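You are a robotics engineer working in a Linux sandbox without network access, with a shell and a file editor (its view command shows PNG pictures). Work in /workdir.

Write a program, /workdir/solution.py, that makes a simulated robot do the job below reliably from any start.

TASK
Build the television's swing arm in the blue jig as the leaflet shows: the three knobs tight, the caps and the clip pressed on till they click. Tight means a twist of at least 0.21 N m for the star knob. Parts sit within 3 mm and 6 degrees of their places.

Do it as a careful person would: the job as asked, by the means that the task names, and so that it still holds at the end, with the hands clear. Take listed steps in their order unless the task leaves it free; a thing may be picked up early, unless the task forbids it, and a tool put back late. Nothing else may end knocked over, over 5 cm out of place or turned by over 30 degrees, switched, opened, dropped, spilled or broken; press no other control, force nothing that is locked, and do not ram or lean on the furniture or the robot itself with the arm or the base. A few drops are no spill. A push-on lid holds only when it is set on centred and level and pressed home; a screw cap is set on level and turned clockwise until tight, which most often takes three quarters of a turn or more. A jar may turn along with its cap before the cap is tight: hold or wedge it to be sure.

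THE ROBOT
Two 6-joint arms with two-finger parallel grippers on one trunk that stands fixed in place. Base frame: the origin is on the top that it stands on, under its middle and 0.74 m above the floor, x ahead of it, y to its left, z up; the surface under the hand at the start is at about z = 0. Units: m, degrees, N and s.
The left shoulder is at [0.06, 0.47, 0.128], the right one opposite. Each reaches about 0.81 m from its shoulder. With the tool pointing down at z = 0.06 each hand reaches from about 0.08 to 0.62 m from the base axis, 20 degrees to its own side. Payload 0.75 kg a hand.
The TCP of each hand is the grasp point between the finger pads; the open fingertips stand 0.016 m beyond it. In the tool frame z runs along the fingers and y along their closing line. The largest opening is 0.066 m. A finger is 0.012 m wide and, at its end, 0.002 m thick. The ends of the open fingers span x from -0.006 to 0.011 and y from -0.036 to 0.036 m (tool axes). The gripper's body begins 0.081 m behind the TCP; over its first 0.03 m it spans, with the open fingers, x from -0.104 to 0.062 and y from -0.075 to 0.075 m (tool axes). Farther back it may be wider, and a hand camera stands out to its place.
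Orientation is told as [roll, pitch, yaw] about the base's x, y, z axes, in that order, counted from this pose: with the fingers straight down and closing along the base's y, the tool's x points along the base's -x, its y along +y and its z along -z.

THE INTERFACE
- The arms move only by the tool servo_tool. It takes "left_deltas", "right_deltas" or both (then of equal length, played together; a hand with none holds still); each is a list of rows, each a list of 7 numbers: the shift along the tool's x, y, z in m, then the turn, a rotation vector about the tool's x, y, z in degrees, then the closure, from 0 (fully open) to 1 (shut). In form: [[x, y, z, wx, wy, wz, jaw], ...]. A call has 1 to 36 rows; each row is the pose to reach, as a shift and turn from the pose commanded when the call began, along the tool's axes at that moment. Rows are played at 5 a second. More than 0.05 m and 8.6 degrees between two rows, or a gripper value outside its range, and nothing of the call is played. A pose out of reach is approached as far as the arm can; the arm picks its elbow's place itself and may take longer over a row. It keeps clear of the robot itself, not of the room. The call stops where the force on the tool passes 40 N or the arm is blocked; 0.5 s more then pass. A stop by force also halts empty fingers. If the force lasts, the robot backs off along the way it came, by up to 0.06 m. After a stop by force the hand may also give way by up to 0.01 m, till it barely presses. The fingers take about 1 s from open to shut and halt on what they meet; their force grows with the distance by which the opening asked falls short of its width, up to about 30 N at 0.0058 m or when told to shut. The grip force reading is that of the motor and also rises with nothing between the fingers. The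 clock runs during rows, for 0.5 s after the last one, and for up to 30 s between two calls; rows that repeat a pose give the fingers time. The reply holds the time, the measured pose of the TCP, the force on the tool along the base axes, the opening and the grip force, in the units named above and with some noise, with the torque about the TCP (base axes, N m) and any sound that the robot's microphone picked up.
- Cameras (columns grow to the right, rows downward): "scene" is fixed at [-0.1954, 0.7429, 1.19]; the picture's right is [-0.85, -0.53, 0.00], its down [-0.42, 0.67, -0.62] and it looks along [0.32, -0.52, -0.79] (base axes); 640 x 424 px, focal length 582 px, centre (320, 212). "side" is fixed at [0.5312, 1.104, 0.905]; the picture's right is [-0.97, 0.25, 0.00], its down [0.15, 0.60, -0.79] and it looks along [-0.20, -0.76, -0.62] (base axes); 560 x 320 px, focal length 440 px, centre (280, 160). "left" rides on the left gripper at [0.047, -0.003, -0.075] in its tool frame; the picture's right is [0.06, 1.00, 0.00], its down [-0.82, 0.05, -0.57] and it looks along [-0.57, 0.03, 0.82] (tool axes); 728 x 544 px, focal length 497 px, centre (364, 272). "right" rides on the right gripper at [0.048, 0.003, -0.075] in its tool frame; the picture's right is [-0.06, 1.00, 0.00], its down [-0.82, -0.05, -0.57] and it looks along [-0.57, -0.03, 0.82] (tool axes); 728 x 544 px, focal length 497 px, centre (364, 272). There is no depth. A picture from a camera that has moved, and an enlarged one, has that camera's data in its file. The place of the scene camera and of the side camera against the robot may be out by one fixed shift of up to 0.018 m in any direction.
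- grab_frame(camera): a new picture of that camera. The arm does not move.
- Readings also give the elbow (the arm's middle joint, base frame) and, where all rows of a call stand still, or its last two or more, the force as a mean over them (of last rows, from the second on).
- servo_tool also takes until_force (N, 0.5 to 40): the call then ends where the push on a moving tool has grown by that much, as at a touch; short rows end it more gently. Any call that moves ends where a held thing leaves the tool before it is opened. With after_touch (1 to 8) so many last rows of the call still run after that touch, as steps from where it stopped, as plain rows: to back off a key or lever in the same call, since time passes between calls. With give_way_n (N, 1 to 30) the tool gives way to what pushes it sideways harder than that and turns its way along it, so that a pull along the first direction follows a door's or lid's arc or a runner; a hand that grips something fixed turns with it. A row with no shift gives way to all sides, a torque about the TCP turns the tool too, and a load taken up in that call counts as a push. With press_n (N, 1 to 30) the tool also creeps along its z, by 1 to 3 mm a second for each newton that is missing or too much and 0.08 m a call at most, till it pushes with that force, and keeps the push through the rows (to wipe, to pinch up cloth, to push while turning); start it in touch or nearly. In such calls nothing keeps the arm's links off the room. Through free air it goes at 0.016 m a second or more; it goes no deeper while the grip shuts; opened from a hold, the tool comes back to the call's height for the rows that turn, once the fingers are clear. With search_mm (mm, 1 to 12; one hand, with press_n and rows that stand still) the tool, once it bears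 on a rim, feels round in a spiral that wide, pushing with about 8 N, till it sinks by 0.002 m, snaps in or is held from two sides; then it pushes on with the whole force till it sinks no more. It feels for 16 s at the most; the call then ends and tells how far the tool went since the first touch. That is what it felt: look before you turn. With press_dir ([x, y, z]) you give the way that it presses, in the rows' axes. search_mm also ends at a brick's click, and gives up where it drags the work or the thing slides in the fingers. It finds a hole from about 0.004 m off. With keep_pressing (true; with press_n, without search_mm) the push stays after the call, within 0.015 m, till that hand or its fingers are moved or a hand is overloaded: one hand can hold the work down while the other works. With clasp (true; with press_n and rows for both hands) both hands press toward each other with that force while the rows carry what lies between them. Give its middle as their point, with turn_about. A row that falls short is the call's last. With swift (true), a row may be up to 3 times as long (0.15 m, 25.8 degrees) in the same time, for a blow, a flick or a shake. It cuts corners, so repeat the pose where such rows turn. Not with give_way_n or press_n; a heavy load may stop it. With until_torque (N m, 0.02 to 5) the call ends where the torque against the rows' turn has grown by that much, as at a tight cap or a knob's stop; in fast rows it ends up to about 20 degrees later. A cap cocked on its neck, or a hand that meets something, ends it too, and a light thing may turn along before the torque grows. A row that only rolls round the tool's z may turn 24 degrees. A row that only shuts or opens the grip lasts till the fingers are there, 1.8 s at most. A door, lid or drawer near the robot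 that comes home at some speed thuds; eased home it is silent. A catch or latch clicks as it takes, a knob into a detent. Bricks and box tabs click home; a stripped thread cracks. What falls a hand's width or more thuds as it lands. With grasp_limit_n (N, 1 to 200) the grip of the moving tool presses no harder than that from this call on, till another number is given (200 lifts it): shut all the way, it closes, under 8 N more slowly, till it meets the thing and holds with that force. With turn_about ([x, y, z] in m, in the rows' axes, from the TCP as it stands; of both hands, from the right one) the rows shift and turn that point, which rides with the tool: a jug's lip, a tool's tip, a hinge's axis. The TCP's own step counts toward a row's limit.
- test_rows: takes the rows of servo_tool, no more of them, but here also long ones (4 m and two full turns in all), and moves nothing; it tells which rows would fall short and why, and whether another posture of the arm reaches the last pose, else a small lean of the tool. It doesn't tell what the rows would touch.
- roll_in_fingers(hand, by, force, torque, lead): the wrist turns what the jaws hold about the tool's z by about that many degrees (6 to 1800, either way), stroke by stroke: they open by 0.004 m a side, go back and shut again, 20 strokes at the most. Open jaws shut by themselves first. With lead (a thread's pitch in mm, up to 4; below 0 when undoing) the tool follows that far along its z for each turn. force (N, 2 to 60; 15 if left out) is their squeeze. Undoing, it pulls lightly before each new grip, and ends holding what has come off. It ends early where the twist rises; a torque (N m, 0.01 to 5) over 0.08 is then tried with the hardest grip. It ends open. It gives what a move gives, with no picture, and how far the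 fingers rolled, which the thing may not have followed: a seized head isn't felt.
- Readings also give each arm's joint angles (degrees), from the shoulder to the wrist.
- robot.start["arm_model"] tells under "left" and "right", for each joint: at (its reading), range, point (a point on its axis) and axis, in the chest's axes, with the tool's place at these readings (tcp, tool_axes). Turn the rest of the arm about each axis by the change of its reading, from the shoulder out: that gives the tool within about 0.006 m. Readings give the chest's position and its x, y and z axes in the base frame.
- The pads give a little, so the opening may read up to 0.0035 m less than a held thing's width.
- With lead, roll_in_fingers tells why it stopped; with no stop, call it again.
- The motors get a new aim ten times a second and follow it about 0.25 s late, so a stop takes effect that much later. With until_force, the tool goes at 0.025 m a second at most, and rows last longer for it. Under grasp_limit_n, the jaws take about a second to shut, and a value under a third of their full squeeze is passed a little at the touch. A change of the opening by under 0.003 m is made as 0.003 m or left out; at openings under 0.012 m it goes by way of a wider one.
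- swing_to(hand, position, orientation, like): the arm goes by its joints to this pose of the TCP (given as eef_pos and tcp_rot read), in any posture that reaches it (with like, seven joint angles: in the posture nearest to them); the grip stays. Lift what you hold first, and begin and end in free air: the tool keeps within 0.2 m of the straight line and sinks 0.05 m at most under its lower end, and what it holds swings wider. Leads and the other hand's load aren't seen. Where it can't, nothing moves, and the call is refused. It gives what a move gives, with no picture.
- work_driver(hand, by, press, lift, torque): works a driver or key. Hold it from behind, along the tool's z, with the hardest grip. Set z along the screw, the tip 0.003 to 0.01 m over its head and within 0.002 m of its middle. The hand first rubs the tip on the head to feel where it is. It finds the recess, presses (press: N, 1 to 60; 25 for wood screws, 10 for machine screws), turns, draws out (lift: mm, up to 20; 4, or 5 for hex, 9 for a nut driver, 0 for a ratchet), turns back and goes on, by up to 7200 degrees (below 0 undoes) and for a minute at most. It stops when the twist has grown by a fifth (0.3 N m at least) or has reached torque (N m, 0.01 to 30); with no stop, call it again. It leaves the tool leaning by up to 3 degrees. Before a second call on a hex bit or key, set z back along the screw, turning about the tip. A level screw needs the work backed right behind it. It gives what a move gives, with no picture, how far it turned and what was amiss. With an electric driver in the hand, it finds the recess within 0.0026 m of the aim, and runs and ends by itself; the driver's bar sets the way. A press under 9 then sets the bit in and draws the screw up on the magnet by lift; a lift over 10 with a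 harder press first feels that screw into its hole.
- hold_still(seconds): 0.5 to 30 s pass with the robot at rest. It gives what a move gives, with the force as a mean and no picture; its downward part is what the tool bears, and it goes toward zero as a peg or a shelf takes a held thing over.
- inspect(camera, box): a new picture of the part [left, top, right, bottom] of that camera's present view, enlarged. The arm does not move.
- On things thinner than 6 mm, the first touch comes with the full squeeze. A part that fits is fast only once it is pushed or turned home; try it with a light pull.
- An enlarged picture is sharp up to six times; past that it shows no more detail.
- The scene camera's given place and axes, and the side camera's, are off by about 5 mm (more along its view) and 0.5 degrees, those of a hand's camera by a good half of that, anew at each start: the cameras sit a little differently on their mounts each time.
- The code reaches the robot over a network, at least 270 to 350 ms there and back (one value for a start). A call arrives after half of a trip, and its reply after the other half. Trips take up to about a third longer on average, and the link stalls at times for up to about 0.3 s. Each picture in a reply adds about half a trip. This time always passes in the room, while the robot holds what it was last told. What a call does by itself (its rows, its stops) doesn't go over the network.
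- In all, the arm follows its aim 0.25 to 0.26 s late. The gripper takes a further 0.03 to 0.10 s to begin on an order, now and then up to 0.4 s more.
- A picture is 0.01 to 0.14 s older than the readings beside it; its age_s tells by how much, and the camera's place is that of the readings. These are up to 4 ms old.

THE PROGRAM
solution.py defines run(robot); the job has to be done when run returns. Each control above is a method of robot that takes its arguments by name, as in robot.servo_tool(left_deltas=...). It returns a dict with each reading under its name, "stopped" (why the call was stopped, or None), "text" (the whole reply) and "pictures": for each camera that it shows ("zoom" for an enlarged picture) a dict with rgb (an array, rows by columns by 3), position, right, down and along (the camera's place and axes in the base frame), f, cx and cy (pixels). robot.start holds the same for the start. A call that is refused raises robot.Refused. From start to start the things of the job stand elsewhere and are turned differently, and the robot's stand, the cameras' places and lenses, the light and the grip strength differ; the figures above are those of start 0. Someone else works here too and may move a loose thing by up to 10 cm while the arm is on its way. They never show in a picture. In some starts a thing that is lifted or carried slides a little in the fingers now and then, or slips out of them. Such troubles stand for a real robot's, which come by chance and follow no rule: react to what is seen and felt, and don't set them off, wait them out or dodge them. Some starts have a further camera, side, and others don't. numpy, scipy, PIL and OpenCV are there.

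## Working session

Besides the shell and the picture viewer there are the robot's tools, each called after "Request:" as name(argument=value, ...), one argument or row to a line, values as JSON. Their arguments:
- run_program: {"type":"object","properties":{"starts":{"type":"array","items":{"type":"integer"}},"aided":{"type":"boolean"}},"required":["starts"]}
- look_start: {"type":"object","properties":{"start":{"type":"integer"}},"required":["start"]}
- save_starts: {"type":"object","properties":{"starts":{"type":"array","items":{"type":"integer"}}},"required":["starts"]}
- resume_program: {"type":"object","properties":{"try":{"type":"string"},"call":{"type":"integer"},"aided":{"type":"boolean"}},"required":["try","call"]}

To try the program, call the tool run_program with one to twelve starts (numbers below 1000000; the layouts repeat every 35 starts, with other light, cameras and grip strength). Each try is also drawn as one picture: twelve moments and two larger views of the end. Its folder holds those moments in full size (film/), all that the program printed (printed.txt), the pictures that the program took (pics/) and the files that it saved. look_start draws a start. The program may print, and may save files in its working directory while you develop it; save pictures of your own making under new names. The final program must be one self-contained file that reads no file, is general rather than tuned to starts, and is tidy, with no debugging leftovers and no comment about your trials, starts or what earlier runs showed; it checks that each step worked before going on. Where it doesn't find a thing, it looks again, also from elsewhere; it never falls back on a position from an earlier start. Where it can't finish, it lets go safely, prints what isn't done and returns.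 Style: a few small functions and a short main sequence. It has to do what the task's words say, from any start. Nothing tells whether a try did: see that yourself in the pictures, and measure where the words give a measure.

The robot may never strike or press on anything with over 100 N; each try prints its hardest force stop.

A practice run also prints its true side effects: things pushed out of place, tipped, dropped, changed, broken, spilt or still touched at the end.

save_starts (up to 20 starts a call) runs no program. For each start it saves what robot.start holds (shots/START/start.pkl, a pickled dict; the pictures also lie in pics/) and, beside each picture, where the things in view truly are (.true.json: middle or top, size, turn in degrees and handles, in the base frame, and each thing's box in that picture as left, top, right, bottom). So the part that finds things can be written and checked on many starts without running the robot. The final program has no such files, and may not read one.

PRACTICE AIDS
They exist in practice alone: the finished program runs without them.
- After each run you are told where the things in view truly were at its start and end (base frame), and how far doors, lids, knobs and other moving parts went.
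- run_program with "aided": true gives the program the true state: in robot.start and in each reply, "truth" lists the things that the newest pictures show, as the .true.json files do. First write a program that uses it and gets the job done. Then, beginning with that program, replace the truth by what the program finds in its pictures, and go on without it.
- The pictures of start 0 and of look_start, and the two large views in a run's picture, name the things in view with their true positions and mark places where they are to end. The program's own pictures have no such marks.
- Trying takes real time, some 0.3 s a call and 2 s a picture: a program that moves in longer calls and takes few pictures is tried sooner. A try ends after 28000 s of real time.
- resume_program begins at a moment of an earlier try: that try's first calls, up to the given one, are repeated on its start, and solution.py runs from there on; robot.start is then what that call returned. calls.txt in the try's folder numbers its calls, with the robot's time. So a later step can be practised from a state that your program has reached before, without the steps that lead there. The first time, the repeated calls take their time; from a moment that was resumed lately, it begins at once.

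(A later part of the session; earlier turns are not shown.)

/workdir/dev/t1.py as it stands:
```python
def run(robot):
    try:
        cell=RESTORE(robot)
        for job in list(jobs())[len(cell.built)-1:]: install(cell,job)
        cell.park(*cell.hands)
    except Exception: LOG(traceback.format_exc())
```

View /workdir/view/a.png

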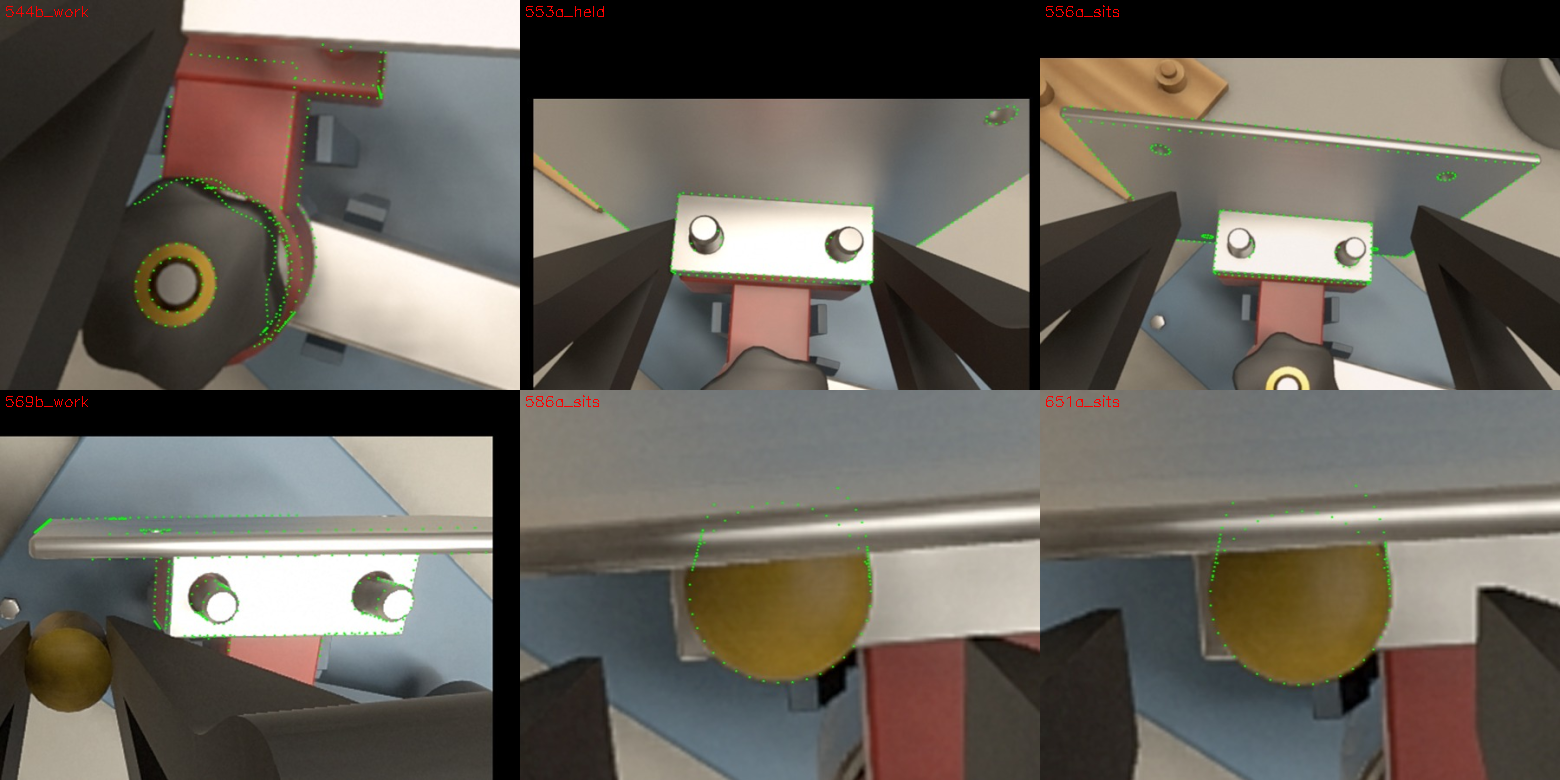

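```bash
cd /workdir && wc -l src/*.py dev/debug.py dev/t1.py
```

```text
   92 src/10_geom.py
  132 src/20_shape.py
  150 src/25_parts.py
  165 src/30_vision.py
  212 src/40_hand.py
   86 src/50_calibrate.py
  140 src/55_search.py
  210 src/60_cell.py
  248 src/70_handle.py
   52 dev/debug.py
    6 dev/t1.py
 1493 total
```

```bash
cd /workdir && cat src/10_geom.py src/20_shape.py src/25_parts.py
```

```text
"""Builds the television's swing arm in its jig."""
import collections
import copy
import functools
import itertools

import cv2
import numpy as np
from scipy import ndimage
from scipy.optimize import least_squares
from scipy.spatial import ConvexHull
from scipy.spatial.transform import Rotation

MM = 1e-3
UNITS = np.array([MM, MM, MM, 1, 1, 1])
UP = np.array([0., 0., 1.])
inv, norm = np.linalg.inv, np.linalg.norm


class Trouble(Exception):
    """A step did not work out."""


class Lost(Trouble):
    """A thing is not where it was believed to be."""

    def __init__(self, thing):
        super().__init__(f"the {thing.name} has got lost")
        self.thing = thing


# ---------------------------------------------------------------- poses

def shift(x=0., y=0., z=0.):
    pose = np.eye(4)
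    pose[:3, 3] = x, y, z
    return pose


def turn(x=0., y=0., z=0.):
    """The pose of a rotation vector in degrees."""
    pose = np.eye(4)
    pose[:3, :3] = cv2.Rodrigues(np.radians([x, y, z], dtype=float))[0]
    return pose


def at(x=0., y=0., z=0., yaw=0.):
    """A level pose, in millimetres and degrees."""
    return shift(x * MM, y * MM, z * MM) @ turn(z=yaw)


def carry(pose, points):
    return points @ pose[:3, :3].T + pose[:3, 3]


def rotation_of(pose):
    return Rotation.from_matrix(pose[:3, :3]).as_rotvec(degrees=True)


def yaw_of(pose):
    return np.degrees(np.arctan2(pose[1, 0], pose[0, 0]))


def nudged(pose, step):
    """The pose shifted (m) and turned about its own origin (degrees), along the base axes."""
    out = turn(*step[3:]) @ pose
    out[:3, 3] = pose[:3, 3] + step[:3]
    return out


def gap(pose, goal):
    """The step that nudges pose onto goal."""
    return np.r_[goal[:3, 3] - pose[:3, 3], rotation_of(goal @ inv(pose))]


def unit(vectors):
    return vectors / (norm(vectors, axis=-1, keepdims=True) + 1e-12)


def wrapped(angle, period=360.):
    return (angle + period / 2) % period - period / 2


def second(pair):
    return pair[1]


def circle(count):
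    angles = (np.arange(count) + .5) * 2 * np.pi / count
    return np.c_[np.cos(angles), np.sin(angles), np.zeros(count)]


# ---------------------------------------------------------------- shapes

class Shape:
    """The edges of a thing and the convex solids that hide them. It is drawn up in millimetres."""

    def __init__(self, spacing=2.):
        self.spacing = spacing
        self.edges, self.marks = np.zeros((0, 6)), np.zeros((0, 6))
        self.flanks = np.zeros((0, 7))
        self.solids, self.points = [], np.zeros((0, 3))

    def _add(self, points, tangents, frame, drawn):
        rows = np.c_[carry(frame, points * MM), unit(tangents) @ frame[:3, :3].T]
        if drawn:
            self.marks = np.r_[self.marks, rows]
        else:
            self.edges = np.r_[self.edges, rows]

    def _along(self, a, b):
        count = int(norm(b - a) / self.spacing + .37) + 1
        return a + np.outer((np.arange(count) + .5) / count, b - a), np.tile(b - a, (count, 1))

    def path(self, corners, frame=np.eye(4), drawn=True):
        corners = np.array(corners, float)
        for a, b in zip(corners, corners[1:]):
            self._add(*self._along(a, b), frame, drawn)
        return self

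    def ring(self, radius, z, frame=np.eye(4), drawn=True):
        spokes = circle(max(12, int(6.3 * radius / self.spacing)))
        self._add(spokes * radius + UP * z, np.cross(UP, spokes), frame, drawn)
        return self

    def solid(self, outline, low, high, frame=np.eye(4)):
        """An upright body on a convex, counter-clockwise outline."""
        corners = np.array(outline, float)[:, :2]
        sides = np.roll(corners, -1, 0) - corners
        normals = np.r_[unit(np.c_[sides[:, 1], -sides[:, 0], 0 * sides[:, 0]]), [UP, -UP]]
        offsets = np.r_[(normals[:-2, :2] * corners).sum(1), high, -low] * MM
        self.solids.append(np.c_[normals, -offsets] @ inv(frame))
        self.points = np.r_[self.points, carry(frame, np.array([(*xy, z) for xy in corners for z in (low, high)]) * MM)]
        return self

    def hull(self, corners):
        self.solids.append(np.unique(ConvexHull(np.array(corners) * MM).equations.round(7), axis=0))
        self.points = np.r_[self.points, np.array(corners) * MM]
        return self

    def prism(self, outline, low, high, frame=np.eye(4)):
        for z in (low, high):
            self.path([(*corner, z) for corner in [*outline, outline[0]]], frame, False)
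        for corner in outline:
            self.path([(*corner, low), (*corner, high)], frame, False)
        return self.solid(outline, low, high, frame)

    def box(self, x0, x1, y0, y1, low, high, frame=np.eye(4)):
        return self.prism([(x0, y0), (x1, y0), (x1, y1), (x0, y1)], low, high, frame)

    def rod(self, radius, low, high, frame=np.eye(4)):
        centres, axes = self._along(UP * low, UP * high)
        rows = np.c_[carry(frame, centres * MM), unit(axes) @ frame[:3, :3].T, [radius * MM] * len(axes)]
        self.flanks = np.r_[self.flanks, rows]
        self.ring(radius, low, frame, False).ring(radius, high, frame, False)
        return self.solid(circle(20 if radius > 9 else 12) * radius * 1.01, low, high, frame)

    def join(self, other, pose=np.eye(4)):
        for name in ("edges", "marks", "flanks"):
            rows = getattr(other, name)
            rows = np.c_[carry(pose, rows[:, :3]), rows[:, 3:6] @ pose[:3, :3].T, rows[:, 6:]]
            setattr(self, name, np.r_[getattr(self, name), rows])
        self.solids += [planes @ inv(pose) for planes in other.solids]
        self.points = np.r_[self.points, carry(pose, other.points)]
        return self

    def crop(self, spot, radius):
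        """Keeps the lines near the spot."""
        for name in ("edges", "marks", "flanks"):
            rows = getattr(self, name)
            setattr(self, name, rows[norm(rows[:, :3] - spot, axis=1) < radius])

    def middle(self):
        return (self.points.min(0) + self.points.max(0)) / 2

    def radius(self):
        return norm(self.points - self.middle, axis=1).max()

    def planes(self):
        return np.concatenate(self.solids), np.cumsum([0] + [len(planes) for planes in self.solids[:-1]])

    def distance(self, points):
        """About how far the points lie outside the shape."""
        planes, starts = self.planes
        return np.maximum.reduceat(points @ planes[:, :3].T + planes[:, 3], starts, -1).min(-1)

    def trimmed(self):
        """Drops the edges that are buried in the shape or flush with its faces."""
        points, tangents = self.edges[:, None, :3], self.edges[:, None, 3:]
        across = unit(np.cross(tangents, [.31, .57, .76]))
        spokes = circle(16) * .7 * MM
        around = points + spokes[:, :1] * across + spokes[:, 1:2] * np.cross(tangents, across)
        inside = (self.distance(around) < 1e-6).sum(1)
        self.edges = self.edges[(abs(inside - 8) > 1) & (inside < 15)]
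        return self

    def hides(self, eye, points):
        planes, starts = self.planes
        ahead = self.middle - eye
        hidden = (unit(points - eye) @ ahead) ** 2 > ahead @ ahead - (self.radius + MM) ** 2
        if hidden.any():
            room = -(planes[:, :3] @ eye + planes[:, 3] + .25 * MM).astype(np.float32)[:, None]
            rate = planes[:, :3].astype(np.float32) @ (points[hidden] - eye).astype(np.float32).T + 1e-12
            share = room / rate
            enter, leave = np.where(rate < 0, share, 0), np.where(rate > 0, share, 1)
            hidden[hidden] = np.any([enter[a:b].max(0) < np.minimum(leave[a:b].min(0), 1)
                                     for a, b in zip(starts, [*starts[1:], None])], 0)
        return hidden

    def outline(self, eye):
        """Points and tangents of all its lines as seen from the eye, hidden or not."""
        centres, axes, radii = self.flanks[:, :3], self.flanks[:, 3:6], self.flanks[:, 6:]
        aside = np.cross(axes, eye - centres)
        lean = np.minimum(radii / (norm(aside, axis=1, keepdims=True) + 1e-9), 1)
        aside = unit(aside)
        middle, half = centres + radii * lean * np.cross(aside, axes), radii * np.sqrt(1 - lean ** 2) * aside
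        seen = lean[:, 0] < 1
        rows = np.r_[self.edges, self.marks, np.c_[middle + half, axes][seen], np.c_[middle - half, axes][seen]]
        return rows[:, :3], rows[:, 3:]


# ---------------------------------------------------------------- the things
# A part's origin lies on the face that it sits on, with z up as it is built in.

SIDEWAYS = turn(z=90) @ turn(x=90)
WASHER, FLANGE, LINK, POST = 4, 3, 22, 48.5
FIRST_SEAT = at(z=33, yaw=-14)
NEXT_SEAT = {"long arm": at(140, 0, LINK, 40), "short arm": at(110, 0, LINK, -76)}
STUDS, STUD_GAP, TAB = at(47, 0, LINK), 19, 5.5
SHEET, SHEET_MIDDLE = 3.4, at(15.3, 0, 8)
CLIP_SEAT = at(70, 0, LINK)


def with_post(shape, seat):
    return shape.rod(5.9, 0, 27.5, seat).rod(3.8, 27.5, POST - .5, seat)


def jig_shape():
    shape = Shape(3).box(-64.6, 325, -82.9, 56.4, 0, 11.3).box(-64.6, -49.6, -47.5, 47.5, 11.3, 81)
    shape.box(-49.6, -45, -38, 38, 14, 78).box(-45, 0, -17.7, 17.7, 11.3, 33).rod(17.7, 11.3, 33)
    for x in (-30, 310.6):
        for y in (-69.7, 47.1):
            shape.rod(4.3, 11.3, 14.1, at(x, y))
    frame = FIRST_SEAT
    for link, out in (("long arm", 118.3), ("short arm", 88.4), ("swivel head", 27.2)):
        frame = frame @ at(z=WASHER + FLANGE)
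        shape.box(-4.75, 4.75, -18.8, 18.8, 11.3 - frame[2, 3] / MM, 0, frame @ at(out))
        for side in (0, 180):
            horn = [(12.9, 0), (18.8, 0), (18.8, 11.2), (16, 11.2), (12.9, 6.2)]
            shape.prism(horn, -4.75, 4.75, frame @ at(out, yaw=side) @ SIDEWAYS)
        frame = frame @ NEXT_SEAT.get(link, np.eye(4))
    return with_post(shape, FIRST_SEAT).trimmed()


def link_shape(length):
    shape = Shape(2.5).rod(16.9, 0, LINK).rod(16.9, 0, LINK, at(length)).box(0, length, -11.7, 11.7, 0, LINK)
    return with_post(shape.ring(9.05, LINK), at(length, z=LINK)).trimmed()


def head_shape():
    shape = Shape().rod(16.95, 0, LINK).box(0, 40, -11.7, 11.7, 0, LINK).box(37, 58, -27.8, 27.8, 0, LINK - .5)
    for y in (STUD_GAP, -STUD_GAP):
        shape.rod(3.9, -.5, 16.5, STUDS @ at(y=y))
    return shape.ring(9.15, LINK).trimmed()


def knob_shape():
    shape = Shape(1.5).solid(circle(12) * 15.7, 5.5, 17).rod(6.3, 0, 5.5).ring(6.3, 17).ring(4.2, 17).ring(4.2, 0)
    angles = np.linspace(0, 2 * np.pi, 61)
    radii = 15.5 + 1.2 * np.cos(6 * angles)
    for z in (5.5, 17):
        shape.path(np.c_[radii * np.cos(angles), radii * np.sin(angles), z + 0 * angles])
    return shape


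def plate_shape():
    shape = Shape(2.5).box(-SHEET / 2, SHEET / 2, -57, 57, -48, 48, SHEET_MIDDLE).box(-9, 13.6, -28, 28, 0, TAB)
    for side in (1, -1):
        for end in (1, -1):
            shape.ring(4.25, TAB * (end > 0), at(y=side * STUD_GAP))
            for face in (1, -1):
                shape.ring(2.3, face * SHEET / 2, SHEET_MIDDLE @ at(0, 38 * side, 38 * end) @ SIDEWAYS)
    return shape.trimmed()


def clip_shape():
    shape = Shape(1.5).box(-7.6, 7.6, -15.4, 15.4, 0, 2.9).box(-7.6, 7.6, -8.8, 8.8, 11, 13.9)
    for side in (0, 180):
        shape.box(-7.6, 7.6, 12.6, 15.4, -13.5, 0, at(yaw=side)).box(-7.6, 7.6, 5.7, 8.8, 2.9, 11, at(yaw=side))
    return shape.trimmed()


def board_shape():
    shape = Shape(3).box(-94.8, 94.8, -55.9, 55.9, 0, 7.6)
    for x, y in itertools.product((-64, 0, 64), (-32, 32)):
        shape.solid(circle(8) * 10, 7.6, 18, at(x, y))
    return shape


def rack_shape():
    shape = Shape(3).box(-40, 16, -60, 60, 0, 5.8)
    return shape.box(2, 6.8, -60, 60, 5.8, 22.7).box(-6.8, -2, -60, 60, 5.8, 22.7).trimmed()


def leaflet_shape():
    shape = Shape(5).box(0, 3, -210, 210, 0, 297, at(z=3) @ turn(y=31))
    return shape.solid([(5, 0), (300, 0), (150, 235)], -210, 210, turn(x=90))


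def bench_shape():
    """The bench's top, with the walls behind it and to its right."""
    shape = Shape(20).path([(-710, -432, 0), (710, -432, 0), (710, 432, 0), (-710, 432, 0), (-710, -432, 0)])
    return shape.solid(circle(4) * 1000 + (1427, 0, 0), 0, 900).solid(circle(4) * 1000 + (0, 1150, 0), 0, 900)


def finger_shape(width, margin=0.):
    """The fingers in the tool's frame, as the hand's camera sees them."""
    shape = Shape(1.5)
    for side in (1, -1):
        corners = np.array([(16, 17.8, -20.5), (8.9, 1.6, 15.5), (8.9, 0, 15.5), (-1, 0, 15.5), (-22.9, 6.2, -44.5),
                            (-34, 9, -75), (-34, 43, -75), (27, 43, -75), (27, 9, -75)])
        knuckle = np.array([(x, y, z) for x, z in ((15, -28), (24, -35), (26, -48), (15, -80)) for y in (4, 60)])
        corners, knuckle = ((points + (0, width / 2 / MM, 0)) * (1, side, 1) for points in (corners, knuckle))
        shape.path(corners[:5]).path(corners[[2, 3, 2, 3]])
        for points in (corners, knuckle):
            shape.hull(np.concatenate([points + margin * step for step in np.r_[np.eye(3), -np.eye(3)]]))
    return shape


SHAPES = {
    "jig": jig_shape(), "rack": rack_shape(), "leaflet": leaflet_shape(), "bench": bench_shape(),
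    "pole": Shape(20).rod(55, 0, 45).rod(45, 45, 700), "arm's foot": Shape(20).rod(108, 0, 14).rod(75, 14, 170),
    "board": board_shape(),
    "long arm": link_shape(140), "short arm": link_shape(110), "swivel head": head_shape(),
    "nylon washer": Shape(1.5).rod(16, 0, WASHER).ring(6.3, WASHER),
    "steel washer": Shape(1.5).rod(15, 0, WASHER).ring(4.35, WASHER),
    "bush": Shape(1.5).rod(14, 0, 2.8).rod(8.73, 2.8, 22.8).ring(6.2, 22.8).ring(6.2, 0).trimmed(),
    "knob": knob_shape(), "plate": plate_shape(), "cap": Shape(1.2).rod(7.3, 0, 12.8).ring(4.2, 0),
    "clip": clip_shape(),
}

Kind = collections.namedtuple("Kind", "count colour period tilts")
KINDS = {  # period: the turn after which it looks the same, 0 if round; tilts: the ways to lie, about x and y
    "board": Kind(1, "brown", 180, [(0, 0)]), "rack": Kind(1, "brown", 360, [(0, 0)]),
    "swivel head": Kind(1, "red", 360, [(0, 0), (0, 165), (90, 0), (-90, 0), (0, 90)]),
    "long arm": Kind(1, "dark", 360, [(0, 0), (90, 0), (-90, 0)]),
    "clip": Kind(1, "green", 180, [(0, 90), (0, 0), (0, 180), (90, 0)]),
    "cap": Kind(2, "yellow", 0, [(0, 0), (0, 90), (0, 180)]),
    "bush": Kind(3, "brown", 0, [(0, 0), (0, 105), (0, 180)]),
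    "knob": Kind(3, "dark", 60, [(0, 0), (0, 180), (90, 0)]),
    "nylon washer": Kind(3, "grey", 0, [(0, 0)]), "steel washer": Kind(3, "grey", 0, [(0, 0)]),
    "short arm": Kind(1, "grey", 360, [(0, 0), (90, 0), (-90, 0)]),
    "plate": Kind(1, "grey", 360, [(0, 90), (0, -61), (0, -114)]),
}


class Thing:
    def __init__(self, name, pose, shape=None):
        self.name, self.shape = name, shape or SHAPES[name]
        self.move_to(pose)

    def move_to(self, pose):
        self.pose, self.back, self.middle = pose, inv(pose), carry(pose, self.shape.middle)

    def distance(self, points):
        return self.shape.distance(carry(self.back, points))

    def hides(self, eye, points):
        return self.shape.hides(carry(self.back, eye), carry(self.back, points))
```

```bash
cd /workdir && cat src/40_hand.py
```

```text
# ---------------------------------------------------------------- the arms

DOWN = turn(y=180)
TIP, PAD = at(4, 0, 15.5), at(2.5, 0, 10.5)
OPEN, HIGH = .066, .26
UPPER_ARM, FOREARM, WRIST = (.05955, .3), .3, .1997
JOINT_RANGE = np.array([[-140, -75, 22, -165, 12, -170], [140, 66, 160, 165, 123, 170]])
TRAIL = np.array([[.17, 1.5, .35, .2, .7, .15], [-.17, .1, -.55, -.2, .1, -.15]])  # turning back, turning on
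JOINT_STEP = np.array([5., 3.5, 5., 8., 8., 8.])


def forward(joints):
    """The tool's pose from the shoulder."""
    waist, shoulder, elbow, roll, bend, twist = joints
    return (turn(z=waist) @ turn(y=shoulder) @ shift(UPPER_ARM[0], 0, UPPER_ARM[1]) @ turn(y=elbow - 90)
            @ shift(FOREARM) @ turn(x=roll) @ turn(y=bend) @ turn(x=twist) @ shift(WRIST) @ turn(y=90))


def inverse(pose):
    """The joint angles for a tool pose from the shoulder; out of reach, the elbow comes out straight."""
    wrist = pose[:3, 3] - WRIST * pose[:3, 2]
    upper, crank, span = np.hypot(*UPPER_ARM), np.arctan2(*UPPER_ARM), norm(wrist)
    spread = np.arccos(np.clip([(upper ** 2 + span ** 2 - FOREARM ** 2) / (2 * upper * span),
                                (upper ** 2 + FOREARM ** 2 - span ** 2) / (2 * upper * FOREARM)], -1, 1))
    waist, shoulder, elbow = np.degrees([np.arctan2(wrist[1], wrist[0]),
                                         np.arctan2(norm(wrist[:2]), wrist[2]) - spread[0] - crank,
                                         np.pi - spread[1] + crank])
    rest = turn(y=90 - shoulder - elbow) @ turn(z=-waist) @ pose
    return np.r_[waist, shoulder, elbow, np.degrees([np.arctan2(rest[1, 2], -rest[2, 2]),
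                                                     np.arccos(np.clip(rest[0, 2], -1, 1)),
                                                     np.arctan2(rest[0, 1], -rest[0, 0])])]


class Hand:
    """One arm. Poses are true ones: the readings put right by the arm's flaws."""

    def __init__(self, robot, side):
        self.robot, self.side = robot, side
        self.shoulder = np.add(robot.start["chest position"], robot.start["arm_model"][side]["point"][1])
        self.flaws, self.cast = np.zeros(12), np.ones(3)
        self.home = shift(.3, self.shoulder[1] * .95, HIGH) @ DOWN
        self.part = self.held = self.gripped = None
        self.opening, self.clicks = OPEN, 0
        self.note(robot.start)
        self.aim = self.joints - (0, 0, 0, 0, .4, 0)
        picture = robot.grab_frame(camera=side)["pictures"][side]
        self.eye = self.mount = inv(shift(*self.shoulder) @ forward(self.joints)) @ View(picture).pose

    def note(self, reply):
        pose = shift(*(reply[self.side + "_eef_pos"] - self.shoulder))
        pose[:3, :3] = Rotation.from_euler("xyz", reply[self.side + "_tcp_rot"], degrees=True).as_matrix()
        self.joints, self.width = inverse(pose @ DOWN), reply[self.side + "_width"]
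        self.force = np.array(reply[self.side + "_ft_force"])  #D
        self.twist = reply[self.side + "_moment"][2]
        self.clicks += "click" in reply["text"]
        return reply

    def pose_at(self, joints):
        return shift(*(self.shoulder + self.flaws[6:9] * MM)) @ forward(joints + self.flaws[:6])

    def joints_for(self, pose):
        return inverse(shift(*-(self.shoulder + self.flaws[6:9] * MM)) @ pose) - self.flaws[:6]

    @property
    def pose(self):
        return self.pose_at(self.joints)

    @property
    def away(self):
        return norm(gap(self.pose, self.home)[:3]) > .05

    def oddness(self):
        """The flaws, and the error that they leave at rest, in units of what is usual."""
        rest = inverse(shift(.3, 0, .08) @ DOWN)
        error = (forward(rest + self.flaws[:6]) - forward(rest))[:3, 3] / MM + self.flaws[6:9]
        return np.r_[self.flaws[:6] / (.7, .7, .7, 3, 3, 3), error / 4, self.flaws[9:] / .4]

    def leeway(self, pose):
        """The degrees left to the nearest joint limit at this pose; below zero it is out of reach."""
        joints = self.joints_for(pose)
        return min((joints - JOINT_RANGE[0]).min(), (JOINT_RANGE[1] - joints).min())

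    def raised(self, pose, height):
        """The pose lifted to the height, and drawn in as far as the arm's reach asks."""
        inward = unit((self.shoulder - pose[:3, 3]) * (1, 1, 0))
        poses = [shift(*(UP * max(height - pose[2, 3], 0) + inward * pull)) @ pose for pull in np.arange(0, .2, .005)]
        return next((lifted for lifted in poses if self.leeway(lifted) >= min(0, self.leeway(pose))), pose)

    def look(self):
        view = View(self.robot.grab_frame(camera=self.side)["pictures"][self.side])
        view.joints = self.joints = inverse(shift(*-self.shoulder) @ view.pose @ inv(self.mount))
        view.hand, view.fingers = self, finger_shape(self.width, .8)
        return self.placed(view)

    def placed(self, view):
        """Gives a picture of this hand the camera pose that is now believed in."""
        tool = self.pose_at(view.joints)
        view.pose, view.screens = tool @ turn(*self.flaws[9:]) @ self.eye, [Thing("fingers", tool, view.fingers)]
        return view

    def play(self, aims, **options):
        """One call of servo_tool through these joint angles."""
        back = inv(forward(self.aim))
        rows = [[*gap(np.eye(4), back @ forward(aim)).tolist(), float(1 - self.opening / OPEN)] for aim in aims]
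        reply = self.note(self.robot.servo_tool(**{self.side + "_deltas": rows}, **options))
        self.aim = self.joints if reply["stopped"] else aims[-1]
        if self.part:
            self.part.move_to(self.pose @ self.held)
            if "left the tool" in reply["text"] or self.width < self.gripped - .006:
                thing, self.part = self.part, None
                raise Lost(thing)
        return reply

    def line(self, start, goal):
        count = int(max(abs(gap(start, goal)) / ([.015] * 3 + [5] * 3))) + 1
        return [self.joints_for(nudged(start, gap(start, goal) * k / count)) for k in range(1, count + 1)]

    def rows_along(self, route, pace):
        """Aims that lead through the route's joint angles, easing in and out, and ahead of the joints' friction."""
        route = np.array([self.joints, *route])
        leads = [self.aim - self.joints]
        for step in np.diff(route, axis=0):
            share = np.minimum(abs(step) / .3, 1)
            leads.append(leads[-1] * (1 - share) - share * np.where(step > 0, TRAIL[1], TRAIL[0]))
        aims = route + leads
        poses = [forward(aim) for aim in aims]
        steps = np.array([gap(a, b) for a, b in zip(poses, poses[1:])])
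        cost = np.c_[abs(np.diff(aims, axis=0)) / JOINT_STEP, norm(steps[:, :3], axis=1) / .042,
                     norm(steps[:, 3:], axis=1) / 7.8].max(1) + 1e-6
        ease = np.arange(int(cost.sum() / pace + min(2.9, 1 + cost.sum() / pace))) + 1
        speeds = np.minimum(np.minimum(ease, ease[::-1]), 2.5)
        marks = np.cumsum(speeds) / speeds.sum() * cost.sum()
        return np.array([np.interp(marks, np.r_[0, np.cumsum(cost)], column) for column in aims.T]).T, leads[-1]

    def follow(self, route, pace=1., free=True):
        """Goes through the route; tells whether no stop came. A free move also shows where the aim truly lies."""
        aims, lead = self.rows_along(route, pace)
        for first in range(0, len(aims), 21):
            if self.play(aims[first:first + 21])["stopped"]:
                return False
        if free:
            trailing = np.isclose(-lead, TRAIL, atol=.02).any(0) & (pace < .3)
            self.aim = np.where(trailing, self.joints + lead, np.clip(self.aim, *(self.joints - TRAIL)))
        return True

    def swing(self, goal):
        """Goes to the pose by the joints."""
        if not any(self.follow(np.linspace(self.joints, self.joints_for(goal), 13)[1:], pace) for pace in (1, .5, .3)):
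            raise Trouble(f"the {self.side} arm is held up")

    def glide(self, goal, pace=.5, free=True):
        """Goes straight to the pose."""
        if self.leeway(goal) < -4:
            raise Trouble(f"the {self.side} hand does not reach")
        return self.follow(self.line(self.pose, goal), pace, free)

    def nod(self, depth):
        """The turn of the shoulder that sinks the hand by the depth. It moves in jerks, so it does best alone."""
        return np.eye(6)[1] * np.degrees(depth / norm(self.pose[:2, 3] - self.shoulder[:2]))

    def dip(self, height):
        """Sinks to the height, if it is above it."""
        for _ in range(3):
            if self.pose[2, 3] > height + MM:
                self.follow([self.joints + self.nod(self.pose[2, 3] - height)], .2)

    def descend(self, goal, heights, allowed=1.5 * MM):
        """Comes down to the pose in stages, each of which makes up for the last one's miss."""
        top = shift(z=-heights[-1]) @ self.pose_at(self.joints_for(goal) - self.nod(heights[-1]))
        for height in heights:
            self.glide(shift(z=height) @ top, .2)
            LOG('  stage', round(height / MM), g6(top, self.pose))  #D
        for growth in (1, 1.5):
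            miss = gap(top, self.pose)
            if norm(miss[:2]) > allowed * growth and miss[2] > 2 * MM:
                self.glide(shift(*.3 * miss[:2], min(miss[2], heights[-1])) @ top, .2)
                LOG('  again', g6(top, self.pose))  #D
        self.dip(goal[2, 3])
        LOG('  dipped', g6(goal, self.pose))  #D

    def wiggle(self, depth):
        """Sinks by the depth while the wrist makes small circles."""
        shares = np.linspace(0, 1, 31)[1:, None]
        aims = self.aim + shares * self.nod(depth)
        aims[:, 3:5] += np.tile(circle(5)[:, :2], (6, 1)) * np.degrees(.0028 / WRIST) * np.minimum(.4 + .7 * shares, 7 - 7 * shares)
        self.play(aims)

    def lower(self, depth, force):
        """Goes straight down by the depth, or until it bears with about that force."""
        aims = [inverse(shift(z=-down) @ forward(self.aim)) for down in np.linspace(0, depth, int(abs(depth) / .004) + 2)]
        self.play(aims[1:], until_force=force)

    def press(self, force, seconds=2., **options):
        """Pushes straight down; then a rise that ends at its first touch of load takes the push off."""
        direction = -forward(self.aim)[2, :3]
        reply = self.play([self.aim] * int(5 * seconds), press_n=force, press_dir=direction.tolist(), **options)
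        LOG('  pressed', self.pose[:3, 3] * 1000, self.force, reply.get(self.side + '_mean force'))  #D
        for _ in range(4):
            if not reply["stopped"]:
                reply = self.play([inverse(shift(z=.008) @ forward(self.aim))], until_force=.5)
                LOG('  eased', self.pose[:3, 3] * 1000, self.force)  #D

    def roll(self, angle, step=20., **options):
        """Turns the hand clockwise about its own axis. Gives the reply."""
        return self.play(np.linspace(self.aim, self.aim + (0, 0, 0, 0, 0, angle), int(abs(angle) / step) + 2)[1:], **options)

    def set_jaws(self, opening, **options):
        self.opening = min(max(opening, 0.), OPEN)
        self.play([self.aim], **options)
        return self.width
```

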